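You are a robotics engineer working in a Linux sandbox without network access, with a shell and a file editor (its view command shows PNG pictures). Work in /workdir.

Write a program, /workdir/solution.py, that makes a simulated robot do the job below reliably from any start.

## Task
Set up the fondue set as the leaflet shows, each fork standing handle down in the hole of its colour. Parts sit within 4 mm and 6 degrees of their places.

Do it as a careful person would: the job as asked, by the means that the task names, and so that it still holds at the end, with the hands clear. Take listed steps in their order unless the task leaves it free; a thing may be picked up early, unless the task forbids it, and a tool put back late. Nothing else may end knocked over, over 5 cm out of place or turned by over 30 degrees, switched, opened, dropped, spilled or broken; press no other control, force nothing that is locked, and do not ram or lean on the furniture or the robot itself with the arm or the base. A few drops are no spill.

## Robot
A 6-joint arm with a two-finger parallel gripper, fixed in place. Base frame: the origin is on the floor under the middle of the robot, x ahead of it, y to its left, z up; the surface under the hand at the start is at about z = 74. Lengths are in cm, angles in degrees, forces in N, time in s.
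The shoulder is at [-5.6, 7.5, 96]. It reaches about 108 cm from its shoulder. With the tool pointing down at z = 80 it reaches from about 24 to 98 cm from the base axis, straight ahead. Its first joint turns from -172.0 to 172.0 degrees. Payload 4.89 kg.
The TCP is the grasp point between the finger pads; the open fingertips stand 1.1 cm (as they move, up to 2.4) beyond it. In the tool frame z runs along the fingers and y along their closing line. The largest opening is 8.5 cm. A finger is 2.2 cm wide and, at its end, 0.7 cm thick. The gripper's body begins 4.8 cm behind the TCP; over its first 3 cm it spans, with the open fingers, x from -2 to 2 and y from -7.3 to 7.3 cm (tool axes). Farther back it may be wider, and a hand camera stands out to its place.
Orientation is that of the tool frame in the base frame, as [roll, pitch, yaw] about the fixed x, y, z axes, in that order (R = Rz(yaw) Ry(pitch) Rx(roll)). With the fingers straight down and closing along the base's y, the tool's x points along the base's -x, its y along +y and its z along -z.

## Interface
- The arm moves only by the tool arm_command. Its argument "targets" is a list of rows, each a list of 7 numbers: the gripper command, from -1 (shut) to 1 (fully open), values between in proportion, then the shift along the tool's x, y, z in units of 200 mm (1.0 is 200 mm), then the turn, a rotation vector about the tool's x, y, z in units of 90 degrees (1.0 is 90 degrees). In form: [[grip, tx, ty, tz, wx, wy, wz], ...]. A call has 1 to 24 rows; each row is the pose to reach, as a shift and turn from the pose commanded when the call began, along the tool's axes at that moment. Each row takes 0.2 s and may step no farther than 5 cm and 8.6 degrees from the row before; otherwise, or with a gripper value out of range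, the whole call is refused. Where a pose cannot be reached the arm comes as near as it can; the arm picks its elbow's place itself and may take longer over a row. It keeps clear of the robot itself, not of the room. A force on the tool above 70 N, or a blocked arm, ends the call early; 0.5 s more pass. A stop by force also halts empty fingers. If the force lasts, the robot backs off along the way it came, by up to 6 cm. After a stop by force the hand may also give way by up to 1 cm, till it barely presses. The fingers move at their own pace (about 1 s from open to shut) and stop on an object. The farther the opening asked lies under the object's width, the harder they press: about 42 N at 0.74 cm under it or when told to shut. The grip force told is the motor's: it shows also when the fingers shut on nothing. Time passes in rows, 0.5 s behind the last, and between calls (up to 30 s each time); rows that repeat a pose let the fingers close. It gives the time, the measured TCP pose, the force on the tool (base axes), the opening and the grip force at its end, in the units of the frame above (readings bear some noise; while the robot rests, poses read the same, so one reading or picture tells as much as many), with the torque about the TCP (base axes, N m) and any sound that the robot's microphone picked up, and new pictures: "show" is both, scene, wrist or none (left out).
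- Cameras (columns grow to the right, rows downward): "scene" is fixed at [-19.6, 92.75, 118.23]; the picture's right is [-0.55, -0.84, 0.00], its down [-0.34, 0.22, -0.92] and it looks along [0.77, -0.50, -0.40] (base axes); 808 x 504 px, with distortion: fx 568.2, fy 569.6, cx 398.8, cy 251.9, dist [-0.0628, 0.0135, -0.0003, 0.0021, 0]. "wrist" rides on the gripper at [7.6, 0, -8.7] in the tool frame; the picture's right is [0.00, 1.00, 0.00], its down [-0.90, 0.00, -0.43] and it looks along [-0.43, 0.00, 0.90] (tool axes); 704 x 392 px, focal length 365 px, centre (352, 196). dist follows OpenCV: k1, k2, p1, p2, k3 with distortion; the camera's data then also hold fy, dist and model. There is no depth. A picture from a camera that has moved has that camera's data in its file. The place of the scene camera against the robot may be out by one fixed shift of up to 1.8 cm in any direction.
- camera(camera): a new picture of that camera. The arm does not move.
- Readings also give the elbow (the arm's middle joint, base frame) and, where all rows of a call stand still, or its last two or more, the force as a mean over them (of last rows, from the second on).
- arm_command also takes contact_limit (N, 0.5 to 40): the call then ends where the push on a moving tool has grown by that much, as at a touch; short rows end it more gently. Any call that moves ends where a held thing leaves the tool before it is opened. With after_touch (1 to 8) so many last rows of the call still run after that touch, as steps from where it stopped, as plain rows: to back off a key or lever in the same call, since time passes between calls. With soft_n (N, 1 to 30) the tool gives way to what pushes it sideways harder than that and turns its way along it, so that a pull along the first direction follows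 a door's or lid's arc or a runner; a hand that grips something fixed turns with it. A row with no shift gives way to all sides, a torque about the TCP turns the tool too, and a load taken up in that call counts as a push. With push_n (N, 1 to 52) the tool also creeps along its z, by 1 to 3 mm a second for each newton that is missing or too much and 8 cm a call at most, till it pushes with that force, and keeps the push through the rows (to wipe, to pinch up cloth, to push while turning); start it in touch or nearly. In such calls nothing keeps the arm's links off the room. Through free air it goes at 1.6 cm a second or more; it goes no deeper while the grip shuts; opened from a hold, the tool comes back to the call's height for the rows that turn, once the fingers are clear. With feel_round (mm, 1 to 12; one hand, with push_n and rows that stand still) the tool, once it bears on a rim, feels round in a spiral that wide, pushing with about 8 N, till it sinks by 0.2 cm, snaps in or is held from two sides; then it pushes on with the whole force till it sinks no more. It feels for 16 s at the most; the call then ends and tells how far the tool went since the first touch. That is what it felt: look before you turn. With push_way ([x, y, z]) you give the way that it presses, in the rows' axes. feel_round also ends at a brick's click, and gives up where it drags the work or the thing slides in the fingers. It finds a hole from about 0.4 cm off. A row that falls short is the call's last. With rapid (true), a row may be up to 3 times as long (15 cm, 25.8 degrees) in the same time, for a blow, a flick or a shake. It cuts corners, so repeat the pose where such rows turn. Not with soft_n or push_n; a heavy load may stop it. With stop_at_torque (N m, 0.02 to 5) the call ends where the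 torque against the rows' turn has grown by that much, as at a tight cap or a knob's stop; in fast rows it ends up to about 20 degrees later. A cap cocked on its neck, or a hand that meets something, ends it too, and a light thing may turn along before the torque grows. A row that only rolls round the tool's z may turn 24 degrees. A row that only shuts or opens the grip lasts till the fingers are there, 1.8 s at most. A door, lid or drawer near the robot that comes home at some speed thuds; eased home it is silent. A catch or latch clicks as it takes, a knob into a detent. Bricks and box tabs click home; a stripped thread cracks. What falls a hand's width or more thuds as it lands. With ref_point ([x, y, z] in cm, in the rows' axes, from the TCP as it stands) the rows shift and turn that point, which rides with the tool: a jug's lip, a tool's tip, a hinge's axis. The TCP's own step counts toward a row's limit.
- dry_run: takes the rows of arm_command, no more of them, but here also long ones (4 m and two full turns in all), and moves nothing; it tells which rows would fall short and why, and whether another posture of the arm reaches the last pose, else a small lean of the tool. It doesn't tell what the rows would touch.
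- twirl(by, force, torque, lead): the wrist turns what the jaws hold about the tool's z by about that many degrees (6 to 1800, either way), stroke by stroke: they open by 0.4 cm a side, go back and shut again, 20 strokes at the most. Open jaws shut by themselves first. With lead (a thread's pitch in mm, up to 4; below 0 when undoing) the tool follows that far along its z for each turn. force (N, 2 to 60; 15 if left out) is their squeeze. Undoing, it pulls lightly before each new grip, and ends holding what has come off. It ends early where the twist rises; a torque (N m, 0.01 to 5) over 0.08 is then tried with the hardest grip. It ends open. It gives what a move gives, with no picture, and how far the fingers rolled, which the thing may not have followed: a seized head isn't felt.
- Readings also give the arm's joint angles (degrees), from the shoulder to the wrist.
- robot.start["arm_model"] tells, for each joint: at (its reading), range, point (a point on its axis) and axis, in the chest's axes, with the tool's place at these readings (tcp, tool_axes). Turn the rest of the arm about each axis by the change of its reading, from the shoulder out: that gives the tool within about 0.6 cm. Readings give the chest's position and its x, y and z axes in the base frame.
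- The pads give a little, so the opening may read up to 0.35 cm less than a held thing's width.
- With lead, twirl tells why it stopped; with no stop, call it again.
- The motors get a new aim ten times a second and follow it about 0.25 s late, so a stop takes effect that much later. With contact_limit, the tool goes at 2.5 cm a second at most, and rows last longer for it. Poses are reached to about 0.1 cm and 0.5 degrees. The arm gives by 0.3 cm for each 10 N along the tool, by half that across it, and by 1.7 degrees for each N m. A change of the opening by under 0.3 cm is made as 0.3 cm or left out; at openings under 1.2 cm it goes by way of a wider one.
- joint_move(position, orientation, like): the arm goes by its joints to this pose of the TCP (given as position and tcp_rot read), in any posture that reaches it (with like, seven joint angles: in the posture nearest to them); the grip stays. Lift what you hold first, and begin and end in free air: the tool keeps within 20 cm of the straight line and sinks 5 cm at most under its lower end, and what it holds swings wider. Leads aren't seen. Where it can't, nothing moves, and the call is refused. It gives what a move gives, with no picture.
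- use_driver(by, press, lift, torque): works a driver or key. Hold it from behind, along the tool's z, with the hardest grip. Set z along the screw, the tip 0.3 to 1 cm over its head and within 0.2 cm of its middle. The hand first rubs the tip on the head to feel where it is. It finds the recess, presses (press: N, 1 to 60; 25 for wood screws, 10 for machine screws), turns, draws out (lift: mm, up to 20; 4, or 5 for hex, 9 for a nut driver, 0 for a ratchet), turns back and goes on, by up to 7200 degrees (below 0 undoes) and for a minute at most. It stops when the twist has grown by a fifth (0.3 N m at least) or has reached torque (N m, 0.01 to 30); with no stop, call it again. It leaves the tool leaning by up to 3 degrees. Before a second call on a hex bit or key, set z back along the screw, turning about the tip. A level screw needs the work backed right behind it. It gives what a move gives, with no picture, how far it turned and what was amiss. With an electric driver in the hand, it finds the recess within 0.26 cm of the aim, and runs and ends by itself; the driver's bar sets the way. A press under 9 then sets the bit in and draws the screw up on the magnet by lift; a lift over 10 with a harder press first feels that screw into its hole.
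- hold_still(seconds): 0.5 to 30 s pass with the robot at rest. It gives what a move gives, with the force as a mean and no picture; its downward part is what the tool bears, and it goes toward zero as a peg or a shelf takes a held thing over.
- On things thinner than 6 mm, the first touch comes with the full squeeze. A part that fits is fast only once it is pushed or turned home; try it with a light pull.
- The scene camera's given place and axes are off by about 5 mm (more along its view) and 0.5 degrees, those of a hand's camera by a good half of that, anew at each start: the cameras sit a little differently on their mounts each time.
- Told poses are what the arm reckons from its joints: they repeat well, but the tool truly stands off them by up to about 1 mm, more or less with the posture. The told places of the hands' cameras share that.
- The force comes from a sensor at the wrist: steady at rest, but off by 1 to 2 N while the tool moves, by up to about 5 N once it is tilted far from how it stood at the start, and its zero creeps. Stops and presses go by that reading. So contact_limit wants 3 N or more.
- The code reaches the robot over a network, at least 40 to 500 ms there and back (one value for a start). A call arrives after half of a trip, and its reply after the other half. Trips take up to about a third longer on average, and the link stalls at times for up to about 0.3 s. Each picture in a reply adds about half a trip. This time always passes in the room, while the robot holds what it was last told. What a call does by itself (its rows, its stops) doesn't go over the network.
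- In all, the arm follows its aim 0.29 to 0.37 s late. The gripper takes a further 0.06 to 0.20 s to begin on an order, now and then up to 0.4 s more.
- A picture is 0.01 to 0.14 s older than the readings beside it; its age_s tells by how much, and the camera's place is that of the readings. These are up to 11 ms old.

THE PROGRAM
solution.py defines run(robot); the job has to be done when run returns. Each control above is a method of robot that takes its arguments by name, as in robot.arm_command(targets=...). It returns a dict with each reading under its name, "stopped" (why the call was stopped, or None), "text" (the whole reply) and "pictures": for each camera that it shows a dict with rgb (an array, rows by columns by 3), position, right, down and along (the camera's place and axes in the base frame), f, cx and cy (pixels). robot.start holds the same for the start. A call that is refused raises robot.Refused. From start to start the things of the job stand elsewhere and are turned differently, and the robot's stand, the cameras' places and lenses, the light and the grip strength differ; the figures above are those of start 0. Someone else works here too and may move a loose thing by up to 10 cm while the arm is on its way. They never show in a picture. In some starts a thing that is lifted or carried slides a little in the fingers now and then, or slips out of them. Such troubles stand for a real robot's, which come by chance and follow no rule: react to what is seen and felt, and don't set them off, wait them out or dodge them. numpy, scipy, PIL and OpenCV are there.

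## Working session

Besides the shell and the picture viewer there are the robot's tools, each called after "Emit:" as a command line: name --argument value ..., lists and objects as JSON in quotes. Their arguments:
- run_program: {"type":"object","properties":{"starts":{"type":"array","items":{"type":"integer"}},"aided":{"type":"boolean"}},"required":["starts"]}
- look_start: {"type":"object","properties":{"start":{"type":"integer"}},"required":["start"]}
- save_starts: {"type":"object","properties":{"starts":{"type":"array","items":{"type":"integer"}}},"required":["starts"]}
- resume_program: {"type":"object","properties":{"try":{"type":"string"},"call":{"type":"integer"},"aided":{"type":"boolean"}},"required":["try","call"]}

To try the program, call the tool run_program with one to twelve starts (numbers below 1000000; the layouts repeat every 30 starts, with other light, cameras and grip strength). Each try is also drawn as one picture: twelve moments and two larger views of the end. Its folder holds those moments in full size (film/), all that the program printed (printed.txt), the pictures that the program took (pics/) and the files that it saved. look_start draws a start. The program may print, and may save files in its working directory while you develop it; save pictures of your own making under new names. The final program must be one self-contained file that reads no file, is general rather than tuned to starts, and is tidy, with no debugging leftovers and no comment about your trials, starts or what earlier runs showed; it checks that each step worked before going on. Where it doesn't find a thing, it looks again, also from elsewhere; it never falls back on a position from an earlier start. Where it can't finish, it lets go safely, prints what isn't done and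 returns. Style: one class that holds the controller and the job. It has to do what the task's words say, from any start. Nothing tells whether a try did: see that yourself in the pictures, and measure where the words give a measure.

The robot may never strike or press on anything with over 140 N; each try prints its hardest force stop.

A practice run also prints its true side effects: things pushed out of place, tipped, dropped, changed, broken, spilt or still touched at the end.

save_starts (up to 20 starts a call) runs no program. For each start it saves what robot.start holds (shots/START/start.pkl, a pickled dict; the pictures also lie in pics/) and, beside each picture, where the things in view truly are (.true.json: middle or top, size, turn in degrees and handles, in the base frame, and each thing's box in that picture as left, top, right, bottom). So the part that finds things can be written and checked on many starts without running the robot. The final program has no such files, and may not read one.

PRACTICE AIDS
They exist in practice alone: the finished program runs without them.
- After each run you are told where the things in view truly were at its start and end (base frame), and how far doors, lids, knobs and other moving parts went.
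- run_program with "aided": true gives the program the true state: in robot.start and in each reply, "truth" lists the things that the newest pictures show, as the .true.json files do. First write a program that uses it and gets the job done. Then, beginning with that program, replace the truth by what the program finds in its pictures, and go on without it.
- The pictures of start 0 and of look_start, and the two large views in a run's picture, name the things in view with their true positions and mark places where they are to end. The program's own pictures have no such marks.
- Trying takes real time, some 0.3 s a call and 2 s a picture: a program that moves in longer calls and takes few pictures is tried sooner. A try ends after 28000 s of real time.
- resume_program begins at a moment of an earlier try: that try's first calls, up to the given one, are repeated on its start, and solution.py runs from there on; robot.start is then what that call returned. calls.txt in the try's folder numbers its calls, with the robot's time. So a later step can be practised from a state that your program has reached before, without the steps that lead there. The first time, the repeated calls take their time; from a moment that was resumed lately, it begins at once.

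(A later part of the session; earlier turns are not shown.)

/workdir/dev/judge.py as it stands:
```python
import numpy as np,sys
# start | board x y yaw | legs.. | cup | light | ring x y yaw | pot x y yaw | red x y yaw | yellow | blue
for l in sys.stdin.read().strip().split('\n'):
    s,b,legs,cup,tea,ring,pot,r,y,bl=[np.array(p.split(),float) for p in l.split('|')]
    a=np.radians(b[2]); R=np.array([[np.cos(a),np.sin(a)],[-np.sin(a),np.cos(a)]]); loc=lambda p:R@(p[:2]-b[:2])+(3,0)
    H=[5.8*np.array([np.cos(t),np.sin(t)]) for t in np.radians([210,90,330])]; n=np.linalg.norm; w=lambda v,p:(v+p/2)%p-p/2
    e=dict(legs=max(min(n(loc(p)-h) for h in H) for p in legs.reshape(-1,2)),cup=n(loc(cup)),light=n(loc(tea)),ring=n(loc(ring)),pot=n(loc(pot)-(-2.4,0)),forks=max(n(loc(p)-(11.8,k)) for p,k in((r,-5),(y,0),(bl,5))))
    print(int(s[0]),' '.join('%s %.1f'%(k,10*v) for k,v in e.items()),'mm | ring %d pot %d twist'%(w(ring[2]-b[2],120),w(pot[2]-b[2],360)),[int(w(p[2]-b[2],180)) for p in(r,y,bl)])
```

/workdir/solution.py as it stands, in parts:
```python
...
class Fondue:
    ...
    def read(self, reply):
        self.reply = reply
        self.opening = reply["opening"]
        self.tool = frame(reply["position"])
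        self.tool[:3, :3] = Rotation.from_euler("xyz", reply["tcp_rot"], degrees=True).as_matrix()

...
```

View /tmp/a.png

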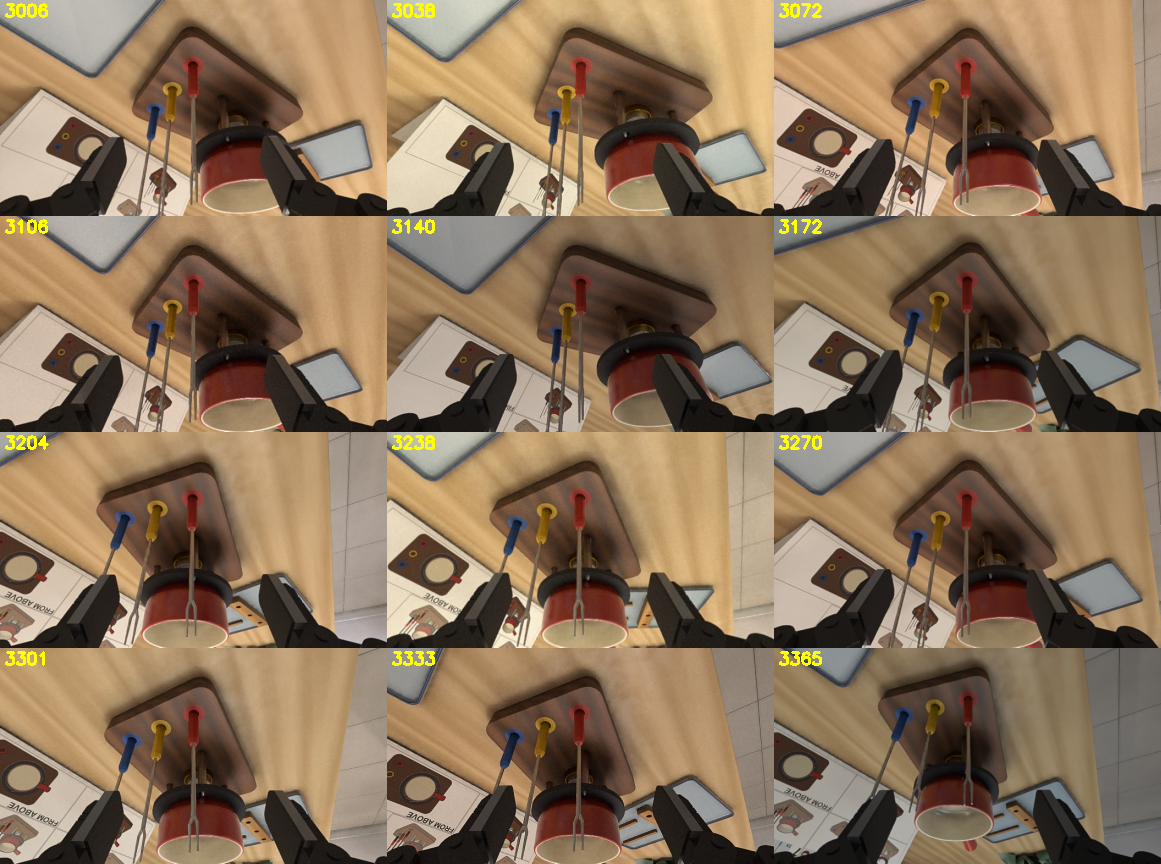

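View /workdir/runs/030_start3270/film.png

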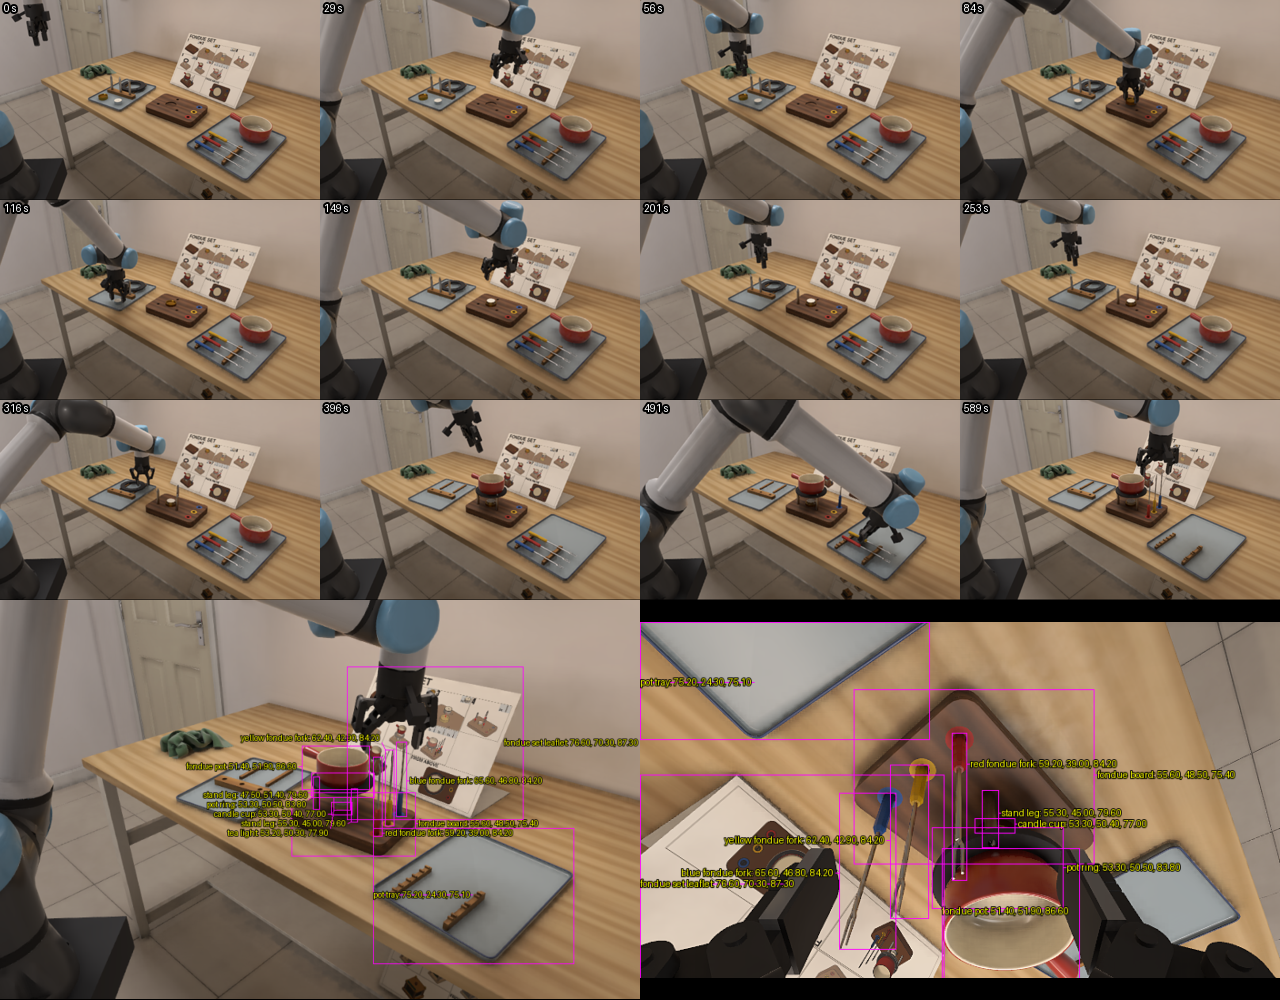

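Emit:
run_program --starts '[60002,60034,60074,60108,60139,60171,60203,60235,60266,60297,60329,60345]'

```text
start 60002: the program ran to its end; ended at 587 s after 209 calls; force stops 0; side effects: none; picture: runs/031_start60002/film.png
truly, at the start (base frame, cm): fondue board middle [55.0, 56.5, 75.4], turned -40.0 degrees; stand leg middle [26.4, 79.7, 79.4], turned -53.0 degrees; stand leg middle [30.0, 74.9, 79.4], turned -53.0 degrees; stand leg middle [33.6, 70.2, 79.4], turned -53.0 degrees; candle cup middle [20.6, 74.1, 75.2], turned -53.0 degrees; tea light middle [26.7, 66.1, 75.2], turned -53.0 degrees; pot ring middle [37.9, 81.0, 75.7], turned -53.0 degrees; fondue pot middle [83.2, 35.4, 77.6], turned -56.0 degrees; red fondue fork middle [70.3, 26.9, 76.0], turned 126.0 degrees; yellow fondue fork middle [73.6, 29.2, 76.0], turned 126.0 degrees; blue fondue fork middle [67.0, 24.7, 76.0], turned 126.0 degrees; burner tray middle [31.6, 76.1, 75.0], turned -53.0 degrees
truly, at the end (base frame, cm): fondue board middle [55.0, 56.5, 75.4], turned -40.0 degrees; stand leg middle [54.6, 53.0, 79.6], turned -53.0 degrees; stand leg middle [56.4, 62.9, 79.6], turned -83.0 degrees; stand leg middle [47.0, 59.5, 79.6], turned -98.0 degrees; candle cup middle [52.6, 58.5, 77.0], turned -78.0 degrees; tea light middle [52.6, 58.4, 77.9], turned -78.0 degrees; pot ring middle [52.7, 58.5, 83.8], turned -40.0 degrees; fondue pot middle [50.7, 59.9, 86.6], turned -39.0 degrees; red fondue fork middle [58.5, 47.0, 84.2], turned 140.0 degrees; yellow fondue fork middle [61.8, 50.9, 84.2], turned 139.0 degrees; blue fondue fork middle [65.0, 54.7, 84.2], turned 140.0 degrees; pot tray middle [77.4, 31.5, 75.1], turned -56.0 degrees; fondue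 set leaflet middle [79.3, 76.9, 87.3], turned -58.0 degrees
The fondue set is set up.

start 60034: the program ran to its end; ended at 577 s after 205 calls; force stops 0; side effects: none; picture: runs/031_start60034/film.png
truly, at the start (base frame, cm): fondue board middle [56.2, 46.8, 75.4], turned -49.0 degrees; stand leg middle [26.3, 72.3, 79.4], turned -54.0 degrees; stand leg middle [29.9, 67.4, 79.4], turned -54.0 degrees; stand leg middle [33.4, 62.6, 79.4], turned -54.0 degrees; candle cup middle [20.5, 66.8, 75.2], turned -54.0 degrees; tea light middle [26.3, 58.7, 75.2], turned -54.0 degrees; pot ring middle [38.0, 73.3, 75.7], turned -54.0 degrees; fondue pot middle [77.9, 29.1, 77.6], turned -41.0 degrees; red fondue fork middle [67.6, 17.5, 76.0], turned 141.0 degrees; yellow fondue fork middle [70.2, 20.6, 76.0], turned 141.0 degrees; blue fondue fork middle [65.0, 14.5, 76.0], turned 141.0 degrees; pot tray middle [73.3, 23.9, 75.1], turned -41.0 degrees
truly, at the end (base frame, cm): fondue board middle [56.2, 46.8, 75.4], turned -49.0 degrees; stand leg middle [55.3, 43.4, 79.6], turned -69.0 degrees; stand leg middle [58.5, 52.9, 79.6], turned -84.0 degrees; stand leg middle [48.6, 50.9, 79.6], turned -99.0 degrees; candle cup middle [54.1, 49.1, 77.0], turned -73.0 degrees; tea light middle [54.1, 49.1, 77.9], turned -71.0 degrees; pot ring middle [54.2, 49.0, 83.8], turned -48.0 degrees; fondue pot middle [52.6, 51.0, 86.6], turned -49.0 degrees; red fondue fork middle [58.3, 36.9, 84.2], turned 131.0 degrees; yellow fondue fork middle [62.0, 40.3, 84.2], turned 131.0 degrees; blue fondue fork middle [65.7, 43.6, 84.2], turned 131.0 degrees; pot tray middle [73.3, 23.9, 75.1], turned -41.0 degrees
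The fondue set is set up.

start 60074: the program ran to its end; ended at 625 s after 220 calls; force stops 0; side effects: none; picture: runs/031_start60074/film.png
truly, at the start (base frame, cm): fondue board middle [42.3, 47.3, 75.4], turned -67.0 degrees; stand leg middle [11.2, 72.3, 79.4], turned -50.0 degrees; stand leg middle [15.0, 67.7, 79.4], turned -50.0 degrees; stand leg middle [18.9, 63.1, 79.4], turned -50.0 degrees; candle cup middle [5.7, 66.5, 75.2], turned -50.0 degrees; tea light middle [12.1, 58.8, 75.2], turned -50.0 degrees; pot ring middle [22.8, 74.1, 75.7], turned -50.0 degrees; fondue pot middle [64.8, 29.6, 77.6], turned -42.0 degrees; red fondue fork middle [54.2, 18.3, 76.0], turned 139.0 degrees; yellow fondue fork middle [56.9, 21.3, 76.0], turned 139.0 degrees; blue fondue fork middle [51.5, 15.3, 76.0], turned 139.0 degrees; burner tray middle [16.6, 69.0, 75.0], turned -50.0 degrees
truly, at the end (base frame, cm): fondue board middle [42.3, 47.3, 75.4], turned -67.0 degrees; stand leg middle [40.4, 44.3, 79.6], turned -95.0 degrees; stand leg middle [46.5, 52.3, 79.6], turned -111.0 degrees; stand leg middle [36.5, 53.6, 79.6], turned -125.0 degrees; candle cup middle [41.1, 50.0, 77.0], turned -119.0 degrees; tea light middle [41.1, 50.0, 77.9], turned -103.0 degrees; pot ring middle [41.2, 50.1, 83.8], turned -67.0 degrees; fondue pot middle [40.2, 52.3, 86.6], turned -67.0 degrees; red fondue fork middle [41.1, 37.2, 84.2], turned 112.0 degrees; yellow fondue fork middle [45.7, 39.2, 84.2], turned 113.0 degrees; blue fondue fork middle [50.3, 41.1, 84.2], turned 113.0 degrees; pot tray middle [60.1, 24.5, 75.1], turned -42.0 degrees
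The fondue set is set up.

start 60108: the program ran to its end; ended at 909 s after 238 calls; force stops 0; side effects: none; picture: runs/031_start60108/film.png
truly, at the start (base frame, cm): fondue board middle [48.3, 33.0, 75.4], turned -78.0 degrees; stand leg middle [18.1, 56.0, 79.4], turned -39.0 degrees; stand leg middle [22.8, 52.3, 79.4], turned -39.0 degrees; stand leg middle [27.5, 48.5, 79.4], turned -39.0 degrees; candle cup middle [13.9, 49.2, 75.2], turned -39.0 degrees; tea light middle [21.6, 42.9, 75.2], turned -39.0 degrees; pot ring middle [29.1, 60.0, 75.7], turned -39.0 degrees; fondue pot middle [76.0, 15.1, 77.6], turned -55.0 degrees; red fondue fork middle [63.2, 6.4, 76.0], turned 127.0 degrees; yellow fondue fork middle [66.4, 8.7, 76.0], turned 127.0 degrees; blue fondue fork middle [59.9, 4.1, 76.0], turned 127.0 degrees; burner tray middle [24.1, 53.8, 75.0], turned -39.0 degrees; fondue set leaflet middle [70.2, 56.4, 87.3], turned -47.0 degrees
truly, at the end (base frame, cm): fondue board middle [48.3, 33.0, 75.4], turned -78.0 degrees; stand leg middle [43.7, 40.2, 79.6], turned -129.0 degrees; stand leg middle [45.8, 30.4, 79.6], turned -87.0 degrees; stand leg middle [53.3, 37.1, 79.6], turned -120.0 degrees; candle cup middle [47.7, 35.9, 77.0], turned -102.0 degrees; tea light middle [47.6, 35.9, 77.9], turned -87.0 degrees; pot ring middle [47.6, 35.9, 83.8], turned -78.0 degrees; fondue pot middle [47.2, 38.2, 86.6], turned -78.0 degrees; red fondue fork middle [45.3, 23.3, 84.2], turned 102.0 degrees; yellow fondue fork middle [50.2, 24.3, 84.2], turned 102.0 degrees; blue fondue fork middle [55.1, 25.4, 84.2], turned 102.0 degrees; pot tray middle [70.2, 11.2, 75.1], turned -55.0 degrees
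The fondue set is set up.

start 60139: the program ran to its end; ended at 608 s after 205 calls; force stops 0; side effects: none; picture: runs/031_start60139/film.png
truly, at the start (base frame, cm): fondue board middle [43.6, 51.8, 75.4], turned -54.0 degrees; stand leg middle [14.0, 77.8, 79.4], turned -46.0 degrees; stand leg middle [18.2, 73.5, 79.4], turned -46.0 degrees; stand leg middle [22.4, 69.2, 79.4], turned -46.0 degrees; candle cup middle [9.0, 71.5, 75.2], turned -46.0 degrees; tea light middle [16.0, 64.3, 75.2], turned -46.0 degrees; pot ring middle [25.4, 80.4, 75.7], turned -46.0 degrees; fondue pot middle [73.1, 30.9, 77.6], turned -57.0 degrees; red fondue fork middle [59.9, 22.8, 76.0], turned 124.0 degrees; yellow fondue fork middle [63.3, 25.0, 76.0], turned 124.0 degrees; blue fondue fork middle [56.5, 20.7, 76.0], turned 124.0 degrees; burner tray middle [19.6, 74.9, 75.0], turned -46.0 degrees
truly, at the end (base frame, cm): fondue board middle [43.6, 51.8, 75.4], turned -54.0 degrees; stand leg middle [42.4, 48.4, 79.6], turned -99.0 degrees; stand leg middle [36.6, 56.6, 79.6], turned -106.0 degrees; candle cup middle [41.8, 54.2, 77.0], turned -85.0 degrees; tea light middle [41.8, 54.1, 77.9], turned -85.0 degrees; pot ring middle [42.0, 54.3, 83.8], turned -55.0 degrees; fondue pot middle [40.5, 56.1, 86.6], turned -54.0 degrees; red fondue fork middle [44.7, 41.7, 84.2], turned 126.0 degrees; yellow fondue fork middle [48.8, 44.6, 84.2], turned 125.0 degrees; blue fondue fork middle [52.8, 47.5, 84.2], turned 126.0 degrees; pot tray middle [67.2, 27.2, 75.1], turned -57.0 degrees; fondue set leaflet middle [66.9, 71.7, 87.3], turned -38.0 degrees
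The fondue set is set up.

start 60171: the program ran to its end; ended at 684 s after 220 calls; force stops 0; side effects: none; picture: runs/031_start60171/film.png
truly, at the start (base frame, cm): fondue board middle [47.4, 49.4, 75.4], turned -51.0 degrees; stand leg middle [21.0, 73.5, 79.4], turned -62.0 degrees; stand leg middle [23.8, 68.2, 79.4], turned -62.0 degrees; stand leg middle [26.6, 62.9, 79.4], turned -62.0 degrees; candle cup middle [14.4, 68.9, 75.2], turned -62.0 degrees; tea light middle [19.1, 60.0, 75.2], turned -62.0 degrees; pot ring middle [32.6, 72.9, 75.7], turned -62.0 degrees; fondue pot middle [76.1, 29.9, 77.6], turned -50.0 degrees; red fondue fork middle [64.1, 20.1, 76.0], turned 132.0 degrees; yellow fondue fork middle [67.1, 22.7, 76.0], turned 132.0 degrees; blue fondue fork middle [61.0, 17.5, 76.0], turned 132.0 degrees
truly, at the end (base frame, cm): fondue board middle [47.4, 49.4, 75.4], turned -51.0 degrees; stand leg middle [46.5, 46.0, 79.6], turned -77.0 degrees; stand leg middle [50.1, 55.4, 79.6], turned -92.0 degrees; stand leg middle [40.1, 53.8, 79.6], turned -106.0 degrees; candle cup middle [45.5, 51.7, 77.0], turned -114.0 degrees; tea light middle [45.6, 51.7, 77.9], turned -98.0 degrees; pot ring middle [45.6, 51.7, 83.8], turned 69.0 degrees; fondue pot middle [44.1, 53.5, 86.6], turned -51.0 degrees; red fondue fork middle [49.1, 39.4, 84.2], turned 129.0 degrees; yellow fondue fork middle [53.0, 42.6, 84.2], turned 129.0 degrees; blue fondue fork middle [56.9, 45.7, 84.2], turned 129.0 degrees; pot tray middle [70.7, 25.4, 75.1], turned -50.0 degrees
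ring: it slipped out of the fingers
The fondue set is set up.

start 60203: the program ran to its end; ended at 702 s after 234 calls; force stops 0; side effects: none; picture: runs/031_start60203/film.png
truly, at the start (base frame, cm): fondue board middle [52.0, 38.8, 75.4], turned -42.0 degrees; stand leg middle [23.4, 63.7, 79.4], turned -68.0 degrees; stand leg middle [25.6, 58.1, 79.4], turned -68.0 degrees; stand leg middle [27.8, 52.6, 79.4], turned -68.0 degrees; candle cup middle [16.3, 59.8, 75.2], turned -68.0 degrees; tea light middle [20.0, 50.6, 75.2], turned -68.0 degrees; pot ring middle [34.9, 61.8, 75.7], turned -68.0 degrees; fondue pot middle [77.9, 17.3, 77.6], turned -64.0 degrees; red fondue fork middle [63.9, 10.8, 76.0], turned 118.0 degrees; yellow fondue fork middle [67.5, 12.5, 76.0], turned 118.0 degrees; blue fondue fork middle [60.3, 9.0, 76.0], turned 118.0 degrees; pot tray middle [71.6, 14.3, 75.1], turned -64.0 degrees
truly, at the end (base frame, cm): fondue board middle [52.0, 38.8, 75.4], turned -42.0 degrees; stand leg middle [51.6, 35.2, 79.6], turned -68.0 degrees; stand leg middle [53.7, 45.1, 79.6], turned -84.0 degrees; stand leg middle [44.1, 42.0, 79.6], turned -87.0 degrees; candle cup middle [49.8, 40.7, 77.0], turned -97.0 degrees; tea light middle [49.7, 40.7, 77.9], turned -69.0 degrees; pot ring middle [49.8, 40.8, 83.8], turned -42.0 degrees; fondue pot middle [47.9, 42.3, 86.6], turned -42.0 degrees; red fondue fork middle [55.3, 29.1, 84.2], turned 138.0 degrees; yellow fondue fork middle [58.5, 32.9, 84.2], turned 138.0 degrees; blue fondue fork middle [61.9, 36.6, 84.2], turned 138.0 degrees; pot tray middle [71.6, 14.3, 75.1], turned -64.0 degrees; fondue set leaflet middle [73.7, 60.6, 87.3], turned -39.0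 degrees
leg 1: it slipped out of the fingers
The fondue set is set up.

start 60235: the program ran to its end; ended at 659 s after 214 calls; force stops 0; side effects: none; picture: runs/031_start60235/film.png
truly, at the start (base frame, cm): fondue board middle [47.6, 54.4, 75.4], turned -42.0 degrees; stand leg middle [17.5, 80.1, 79.4], turned -43.0 degrees; stand leg middle [21.9, 76.0, 79.4], turned -43.0 degrees; stand leg middle [26.3, 71.8, 79.4], turned -43.0 degrees; candle cup middle [12.8, 73.6, 75.2], turned -43.0 degrees; tea light middle [20.0, 66.7, 75.2], turned -43.0 degrees; pot ring middle [28.8, 83.2, 75.7], turned -43.0 degrees; fondue pot middle [76.3, 35.3, 77.6], turned -50.0 degrees; red fondue fork middle [64.2, 25.6, 76.0], turned 131.0 degrees; yellow fondue fork middle [67.3, 28.2, 76.0], turned 131.0 degrees; blue fondue fork middle [61.1, 23.1, 76.0], turned 131.0 degrees; pot tray middle [70.9, 30.9, 75.1], turned -50.0 degrees
truly, at the end (base frame, cm): fondue board middle [47.6, 54.4, 75.4], turned -42.0 degrees; stand leg middle [47.2, 50.9, 79.6], turned -56.0 degrees; stand leg middle [49.3, 60.7, 79.6], turned -89.0 degrees; stand leg middle [39.7, 57.6, 79.6], turned -104.0 degrees; candle cup middle [45.4, 56.3, 77.0], turned -71.0 degrees; tea light middle [45.4, 56.3, 77.9], turned -71.0 degrees; pot ring middle [45.5, 56.4, 83.8], turned -42.0 degrees; fondue pot middle [43.6, 58.0, 86.6], turned -43.0 degrees; red fondue fork middle [50.8, 44.8, 84.2], turned 138.0 degrees; yellow fondue fork middle [54.2, 48.4, 84.2], turned 138.0 degrees; blue fondue fork middle [57.6, 52.2, 84.2], turned 138.0 degrees; pot tray middle [70.9, 30.9, 75.1], turned -50.0 degrees; fondue set leaflet middle [71.5, 75.9, 87.3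], turned -43.0 degrees
The fondue set is set up.

start 60266: the program ran to its end; ended at 643 s after 211 calls; force stops 0; side effects: none; picture: runs/031_start60266/film.png
truly, at the start (base frame, cm): fondue board middle [47.1, 41.1, 75.4], turned -44.0 degrees; stand leg middle [18.5, 64.0, 79.4], turned -41.0 degrees; stand leg middle [23.0, 60.0, 79.4], turned -41.0 degrees; stand leg middle [27.6, 56.1, 79.4], turned -41.0 degrees; candle cup middle [14.0, 57.3, 75.2], turned -41.0 degrees; tea light middle [21.5, 50.7, 75.2], turned -41.0 degrees; pot ring middle [29.6, 67.5, 75.7], turned -41.0 degrees; fondue pot middle [72.1, 22.2, 77.6], turned -34.0 degrees; red fondue fork middle [63.3, 9.5, 76.0], turned 148.0 degrees; yellow fondue fork middle [65.5, 12.8, 76.0], turned 148.0 degrees; blue fondue fork middle [61.1, 6.2, 76.0], turned 148.0 degrees; burner tray middle [24.4, 61.5, 75.0], turned -41.0 degrees
truly, at the end (base frame, cm): fondue board middle [47.1, 41.1, 75.4], turned -44.0 degrees; stand leg middle [46.5, 37.6, 79.6], turned -56.0 degrees; stand leg middle [49.0, 47.4, 79.6], turned -86.0 degrees; stand leg middle [39.3, 44.7, 79.6], turned -102.0 degrees; candle cup middle [45.0, 43.2, 77.0], turned -71.0 degrees; tea light middle [44.9, 43.2, 77.9], turned -56.0 degrees; pot ring middle [45.1, 43.3, 83.8], turned -44.0 degrees; fondue pot middle [43.2, 44.9, 86.6], turned -44.0 degrees; red fondue fork middle [50.0, 31.4, 84.2], turned 136.0 degrees; yellow fondue fork middle [53.5, 34.9, 84.2], turned 136.0 degrees; blue fondue fork middle [57.0, 38.6, 84.2], turned 136.0 degrees; pot tray middle [68.2, 16.5, 75.1], turned -34.0 degrees; fondue set leaflet middle [68.8, 64.5, 87.3], turned -50.0 degrees
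The fondue set is set up.

start 60297: the program ran to its end; ended at 730 s after 242 calls; force stops 0; side effects: none; picture: runs/031_start60297/film.png
truly, at the start (base frame, cm): fondue board middle [46.6, 51.4, 75.4], turned -40.0 degrees; stand leg middle [14.9, 76.1, 79.4], turned -54.0 degrees; stand leg middle [18.5, 71.3, 79.4], turned -54.0 degrees; stand leg middle [22.0, 66.4, 79.4], turned -54.0 degrees; candle cup middle [9.1, 70.6, 75.2], turned -54.0 degrees; tea light middle [15.0, 62.5, 75.2], turned -54.0 degrees; pot ring middle [26.6, 77.2, 75.7], turned -54.0 degrees; fondue pot middle [69.2, 34.0, 77.6], turned -43.0 degrees; red fondue fork middle [58.4, 22.8, 76.0], turned 139.0 degrees; yellow fondue fork middle [61.2, 25.8, 76.0], turned 139.0 degrees; blue fondue fork middle [55.7, 19.9, 76.0], turned 139.0 degrees; burner tray middle [20.1, 72.4, 75.0], turned -54.0 degrees
truly, at the end (base frame, cm): fondue board middle [46.6, 51.4, 75.4], turned -40.0 degrees; stand leg middle [46.2, 47.9, 79.6], turned -54.0 degrees; stand leg middle [48.0, 57.8, 79.6], turned -85.0 degrees; stand leg middle [38.5, 54.4, 79.6], turned -99.0 degrees; candle cup middle [44.2, 53.3, 77.0], turned -96.0 degrees; tea light middle [44.3, 53.2, 77.9], turned -80.0 degrees; pot ring middle [44.2, 53.4, 83.8], turned -40.0 degrees; fondue pot middle [42.4, 54.9, 86.6], turned -40.0 degrees; red fondue fork middle [50.1, 41.9, 84.2], turned 140.0 degrees; yellow fondue fork middle [53.3, 45.7, 84.2], turned 140.0 degrees; blue fondue fork middle [56.6, 49.5, 84.2], turned 140.0 degrees; pot tray middle [64.4, 28.9, 75.1], turned -43.0 degrees; fondue set leaflet middle [66.7, 72.4, 87.3], turned -31.0 degrees
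tea light: it slipped out of the fingers
leg 2: it slipped out of the fingers
The fondue set is set up.

start 60329: the program ran to its end; ended at 596 s after 216 calls; force stops 0; side effects: none; picture: runs/031_start60329/film.png
truly, at the start (base frame, cm): fondue board middle [48.7, 40.3, 75.4], turned -65.0 degrees; stand leg middle [18.4, 63.0, 79.4], turned -36.0 degrees; stand leg middle [23.2, 59.5, 79.4], turned -36.0 degrees; stand leg middle [28.1, 56.0, 79.4], turned -36.0 degrees; candle cup middle [14.5, 55.9, 75.2], turned -36.0 degrees; tea light middle [22.6, 50.1, 75.2], turned -36.0 degrees; pot ring middle [29.1, 67.6, 75.7], turned -36.0 degrees; fondue pot middle [74.6, 23.1, 77.6], turned -43.0 degrees; red fondue fork middle [63.8, 11.9, 76.0], turned 139.0 degrees; yellow fondue fork middle [66.6, 14.9, 76.0], turned 139.0 degrees; blue fondue fork middle [61.1, 9.0, 76.0], turned 139.0 degrees; pot tray middle [69.8, 18.0, 75.1], turned -43.0 degrees
truly, at the end (base frame, cm): fondue board middle [48.7, 40.3, 75.4], turned -65.0 degrees; stand leg middle [46.9, 37.1, 79.6], turned -66.0 degrees; stand leg middle [52.6, 45.5, 79.6], turned -111.0 degrees; stand leg middle [42.6, 46.3, 79.6], turned -126.0 degrees; candle cup middle [47.3, 43.0, 77.0], turned -86.0 degrees; tea light middle [47.3, 43.0, 77.9], turned -71.0 degrees; pot ring middle [47.4, 43.0, 83.8], turned -64.0 degrees; fondue pot middle [46.1, 45.0, 86.6], turned -61.0 degrees; red fondue fork middle [48.0, 30.1, 84.2], turned 115.0 degrees; yellow fondue fork middle [52.5, 32.3, 84.2], turned 115.0 degrees; blue fondue fork middle [57.0, 34.5, 84.2], turned 115.0 degrees; pot tray middle [69.8, 18.0, 75.1], turned -43.0 degrees
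The fondue set is set up.

start 60345: the program ran to its end; ended at 679 s after 244 calls; force stops 0; side effects: none; picture: runs/031_start60345/film.png
truly, at the start (base frame, cm): fondue board middle [53.6, 44.3, 75.4], turned -60.0 degrees; stand leg middle [21.4, 68.5, 79.4], turned -34.0 degrees; stand leg middle [26.4, 65.1, 79.4], turned -34.0 degrees; stand leg middle [31.4, 61.8, 79.4], turned -34.0 degrees; candle cup middle [17.8, 61.3, 75.2], turned -34.0 degrees; tea light middle [26.1, 55.7, 75.2], turned -34.0 degrees; pot ring middle [32.0, 73.4, 75.7], turned -34.0 degrees; fondue pot middle [79.0, 23.5, 77.6], turned -47.0 degrees; red fondue fork middle [67.4, 13.2, 76.0], turned 134.0 degrees; yellow fondue fork middle [70.4, 15.9, 76.0], turned 134.0 degrees; blue fondue fork middle [64.5, 10.5, 76.0], turned 134.0 degrees; burner tray middle [27.5, 66.8, 75.0], turned -34.0 degrees
truly, at the end (base frame, cm): fondue board middle [53.6, 44.3, 75.4], turned -60.0 degrees; stand leg middle [52.1, 41.1, 79.6], turned -64.0 degrees; stand leg middle [57.2, 49.8, 79.6], turned -105.0 degrees; stand leg middle [47.1, 49.8, 79.6], turned -123.0 degrees; candle cup middle [52.1, 46.9, 77.0], turned -78.0 degrees; tea light middle [52.1, 46.9, 77.9], turned -64.0 degrees; pot ring middle [52.2, 46.9, 83.8], turned -61.0 degrees; fondue pot middle [50.9, 49.0, 86.6], turned -60.0 degrees; red fondue fork middle [53.8, 34.2, 84.2], turned 120.0 degrees; yellow fondue fork middle [58.1, 36.7, 84.2], turned 120.0 degrees; blue fondue fork middle [62.4, 39.2, 84.2], turned 120.0 degrees; pot tray middle [73.8, 18.8, 75.1], turned -47.0 degrees; fondue set leaflet middle [74.6, 67.2, 87.3], turned -55.0 degrees
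leg 2: it slipped out of the fingers
The fondue set is set up.
```

```bash
cd /workdir && md5sum solution.py runs/030_start3006/solution.py runs/031_start60345/solution.py && python dev/judge.py <<'E'
60002|55.0 56.5 -40|54.6 53.0 56.4 62.9 47.0 59.5|52.6 58.5|52.6 58.4|52.7 58.5 -40|50.7 59.9 -39|58.5 47.0 140|61.8 50.9 139|65.0 54.7 140
60034|56.2 46.8 -49|55.3 43.4 58.5 52.9 48.6 50.9|54.1 49.1|54.1 49.1|54.2 49.0 -48|52.6 51.0 -49|58.3 36.9 131|62.0 40.3 131|65.7 43.6 131
60074|42.3 47.3 -67|40.4 44.3 46.5 52.3 36.5 53.6|41.1 50.0|41.1 50.0|41.2 50.1 -67|40.2 52.3 -67|41.1 37.2 112|45.7 39.2 113|50.3 41.1 113
60108|48.3 33.0 -78|43.7 40.2 45.8 30.4 53.3 37.1|47.7 35.9|47.6 35.9|47.6 35.9 -78|47.2 38.2 -78|45.3 23.3 102|50.2 24.3 102|55.1 25.4 102
60139|43.6 51.8 -54|42.4 48.4 36.6 56.6|41.8 54.2|41.8 54.1|42.0 54.3 -55|40.5 56.1 -54|44.7 41.7 126|48.8 44.6 125|52.8 47.5 126
60171|47.4 49.4 -51|46.5 46.0 50.1 55.4 40.1 53.8|45.5 51.7|45.6 51.7|45.6 51.7 69|44.1 53.5 -51|49.1 39.4 129|53.0 42.6 129|56.9 45.7 129
60203|52.0 38.8 -42|51.6 35.2 53.7 45.1 44.1 42.0|49.8 40.7|49.7 40.7|49.8 40.8 -42|47.9 42.3 -42|55.3 29.1 138|58.5 32.9 138|61.9 36.6 138
60235|47.6 54.4 -42|47.2 50.9 49.3 60.7 39.7 57.6|45.4 56.3|45.4 56.3|45.5 56.4 -42|43.6 58.0 -43|50.8 44.8 138|54.2 48.4 138|57.6 52.2 138
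60266|47.1 41.1 -44|46.5 37.6 49.0 47.4 39.3 44.7|45.0 43.2|44.9 43.2|45.1 43.3 -44|43.2 44.9 -44|50.0 31.4 136|53.5 34.9 136|57.0 38.6 136
60297|46.6 51.4 -40|46.2 47.9 48.0 57.8 38.5 54.4|44.2 53.3|44.3 53.2|44.2 53.4 -40|42.4 54.9 -40|50.1 41.9 140|53.3 45.7 140|56.6 49.5 140
60329|48.7 40.3 -65|46.9 37.1 52.6 45.5 42.6 46.3|47.3 43.0|47.3 43.0|47.4 43.0 -64|46.1 45.0 -61|48.0 30.1 115|52.5 32.3 115|57.0 34.5 115
60345|53.6 44.3 -60|52.1 41.1 57.2 49.8 47.1 49.8|52.1 46.9|52.1 46.9|52.2 46.9 -61|50.9 49.0 -60|53.8 34.2 120|58.1 36.7 120|62.4 39.2 120
E
python - <<'E'
import cv2,glob,numpy as np
ims=[]
for d in sorted(glob.glob('/workdir/runs/031_*')):
    fs=sorted(glob.glob(d+'/pics/*_wrist.png'),key=lambda f:int(f.split('/')[-1].split('_')[0]))
    a=cv2.resize(cv2.imread(fs[-1]),None,fx=.5,fy=.5,interpolation=cv2.INTER_AREA); cv2.putText(a,d[-5:],(4,16),0,.55,(0,255,255),2); ims.append(a)
cv2.imwrite('/tmp/a.png',np.vstack([np.hstack(ims[i:i+3]) for i in range(0,12,3)]))
E
```

```text
4ed2c0d0dd1cc51941c755d26523dd72  solution.py
4ed2c0d0dd1cc51941c755d26523dd72  runs/030_start3006/solution.py
4ed2c0d0dd1cc51941c755d26523dd72  runs/031_start60345/solution.py
60002 legs 0.9 cup 1.2 light 1.1 ring 0.7 pot 1.8 forks 0.8 mm | ring 0 pot 1 twist [0, -1, 0]
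60034 legs 1.6 cup 1.4 light 1.4 ring 0.7 pot 1.4 forks 1.7 mm | ring 1 pot 0 twist [0, 0, 0]
60074 legs 0.5 cup 0.7 light 0.7 ring 0.8 pot 0.3 forks 0.7 mm | ring 0 pot 0 twist [-1, 0, 0]
60108 legs 1.1 cup 0.4 light 0.8 ring 0.8 pot 0.9 forks 1.2 mm | ring 0 pot 0 twist [0, 0, 0]
60139 legs 0.7 cup 0.5 light 1.3 ring 1.8 pot 1.0 forks 1.2 mm | ring -1 pot 0 twist [0, -1, 0]
60171 legs 0.8 cup 0.3 light 0.9 ring 0.9 pot 1.4 forks 0.8 mm | ring 0 pot 0 twist [0, 0, 0]
60203 legs 1.0 cup 1.1 light 1.3 ring 0.3 pot 1.4 forks 1.4 mm | ring 0 pot 0 twist [0, 0, 0]
60235 legs 0.5 cup 1.1 light 1.1 ring 1.3 pot 0.2 forks 1.3 mm | ring 0 pot -1 twist [0, 0, 0]
60266 legs 1.1 cup 0.6 light 0.4 ring 2.0 pot 0.5 forks 1.1 mm | ring 0 pot 0 twist [0, 0, 0]
60297 legs 1.1 cup 1.1 light 1.3 ring 1.2 pot 0.7 forks 0.9 mm | ring 0 pot 0 twist [0, 0, 0]
60329 legs 1.4 cup 1.3 light 1.3 ring 0.4 pot 3.7 forks 1.6 mm | ring 1 pot 4 twist [0, 0, 0]
60345 legs 0.8 cup 0.0 light 0.0 ring 1.0 pot 0.2 forks 1.3 mm | ring -1 pot 0 twist [0, 0, 0]
```

View /tmp/a.png

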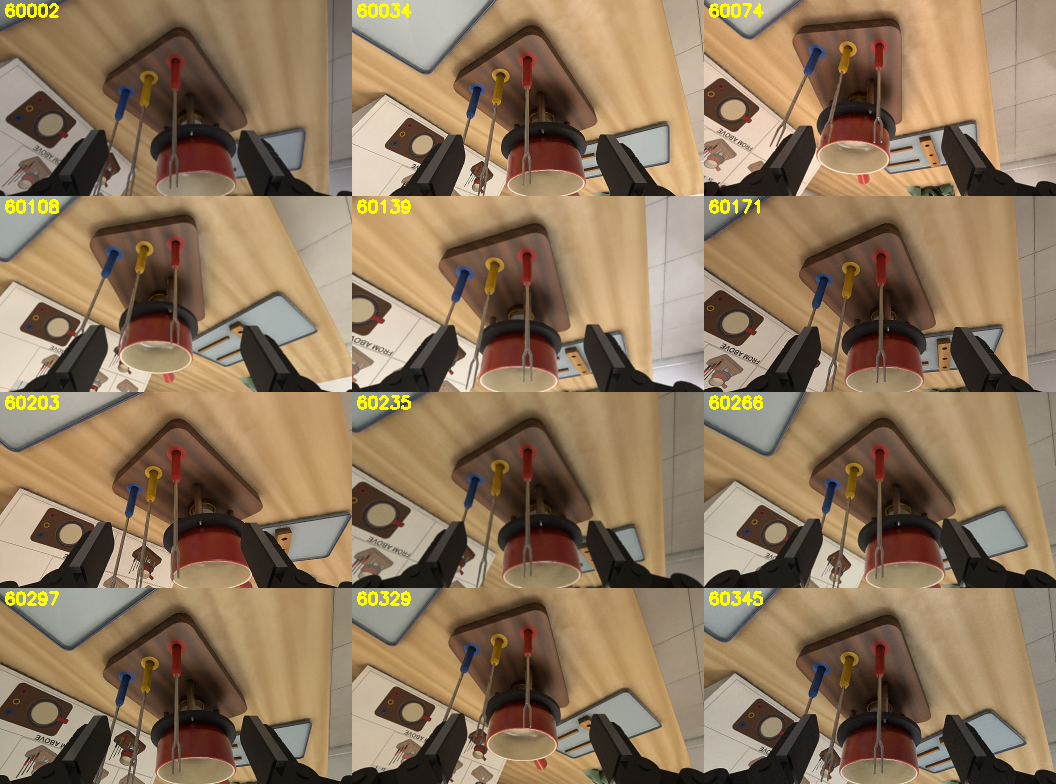

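View /workdir/runs/031_start60139/film.png

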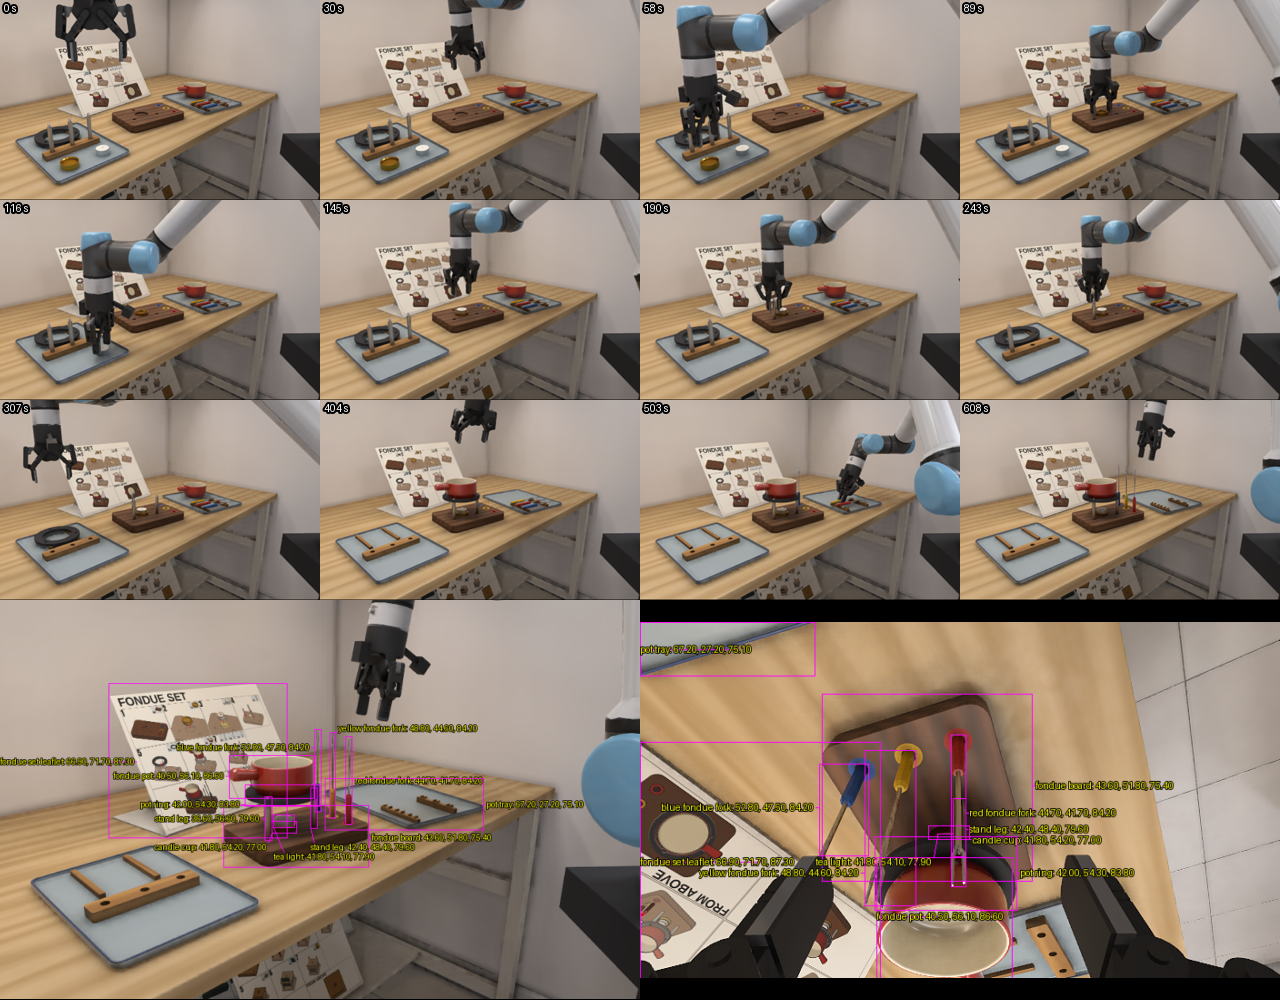

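```bash
cd /workdir && md5sum solution.py && wc -l solution.py && python3 -c "import ast;t=ast.parse(open('solution.py').read());print([ (type(n).__name__,getattr(n,'name','')) for n in t.body if isinstance(n,(ast.ClassDef,ast.FunctionDef))])" && grep -nE "open\(|truth|imwrite|pickle|np\.load|np\.save|\.save\(" solution.py; grep -nE "^(import|from) " solution.py
```

```text
4ed2c0d0dd1cc51941c755d26523dd72  solution.py
1064 solution.py
[('FunctionDef', 'frame'), ('FunctionDef', 'inverse'), ('FunctionDef', 'apply'), ('FunctionDef', 'heading'), ('FunctionDef', 'bearing'), ('FunctionDef', 'wrap'), ('FunctionDef', 'unit'), ('FunctionDef', 'lean'), ('FunctionDef', 'gap'), ('FunctionDef', 'fingertip'), ('FunctionDef', 'circle'), ('FunctionDef', 'wall'), ('FunctionDef', 'patch'), ('FunctionDef', 'stripe'), ('FunctionDef', 'shape'), ('FunctionDef', 'colour_maps'), ('FunctionDef', 'make_view'), ('FunctionDef', 'project'), ('FunctionDef', 'sample'), ('FunctionDef', 'trace'), ('FunctionDef', 'edge_match'), ('FunctionDef', 'colour_match'), ('FunctionDef', 'match'), ('FunctionDef', 'nearest_edges'), ('FunctionDef', 'misfit'), ('FunctionDef', 'nudge'), ('FunctionDef', 'fit'), ('FunctionDef', 'search'), ('FunctionDef', 'detect'), ('FunctionDef', 'locate'), ('FunctionDef', 'hand'), ('FunctionDef', 'hand_angles'), ('FunctionDef', 'raised'), ('FunctionDef', 'backed'), ('FunctionDef', 'line'), ('FunctionDef', 'strain'), ('FunctionDef', 'within_reach'), ('FunctionDef', 'hand_body'), ('FunctionDef', 'distances'), ('FunctionDef', 'grips_from_above'), ('FunctionDef', 'grips_on_lying_rod'), ('FunctionDef', 'make_part'), ('FunctionDef', 'leaflet'), ('FunctionDef', 'middle'), ('FunctionDef', 'rolled'), ('ClassDef', 'Setback'), ('ClassDef', 'Fondue'), ('FunctionDef', 'run')]
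6:from contextlib import suppress
7:from types import SimpleNamespace
9:import cv2
10:import numpy as np
11:from scipy.optimize import least_squares
12:from scipy.spatial.transform import Rotation
```

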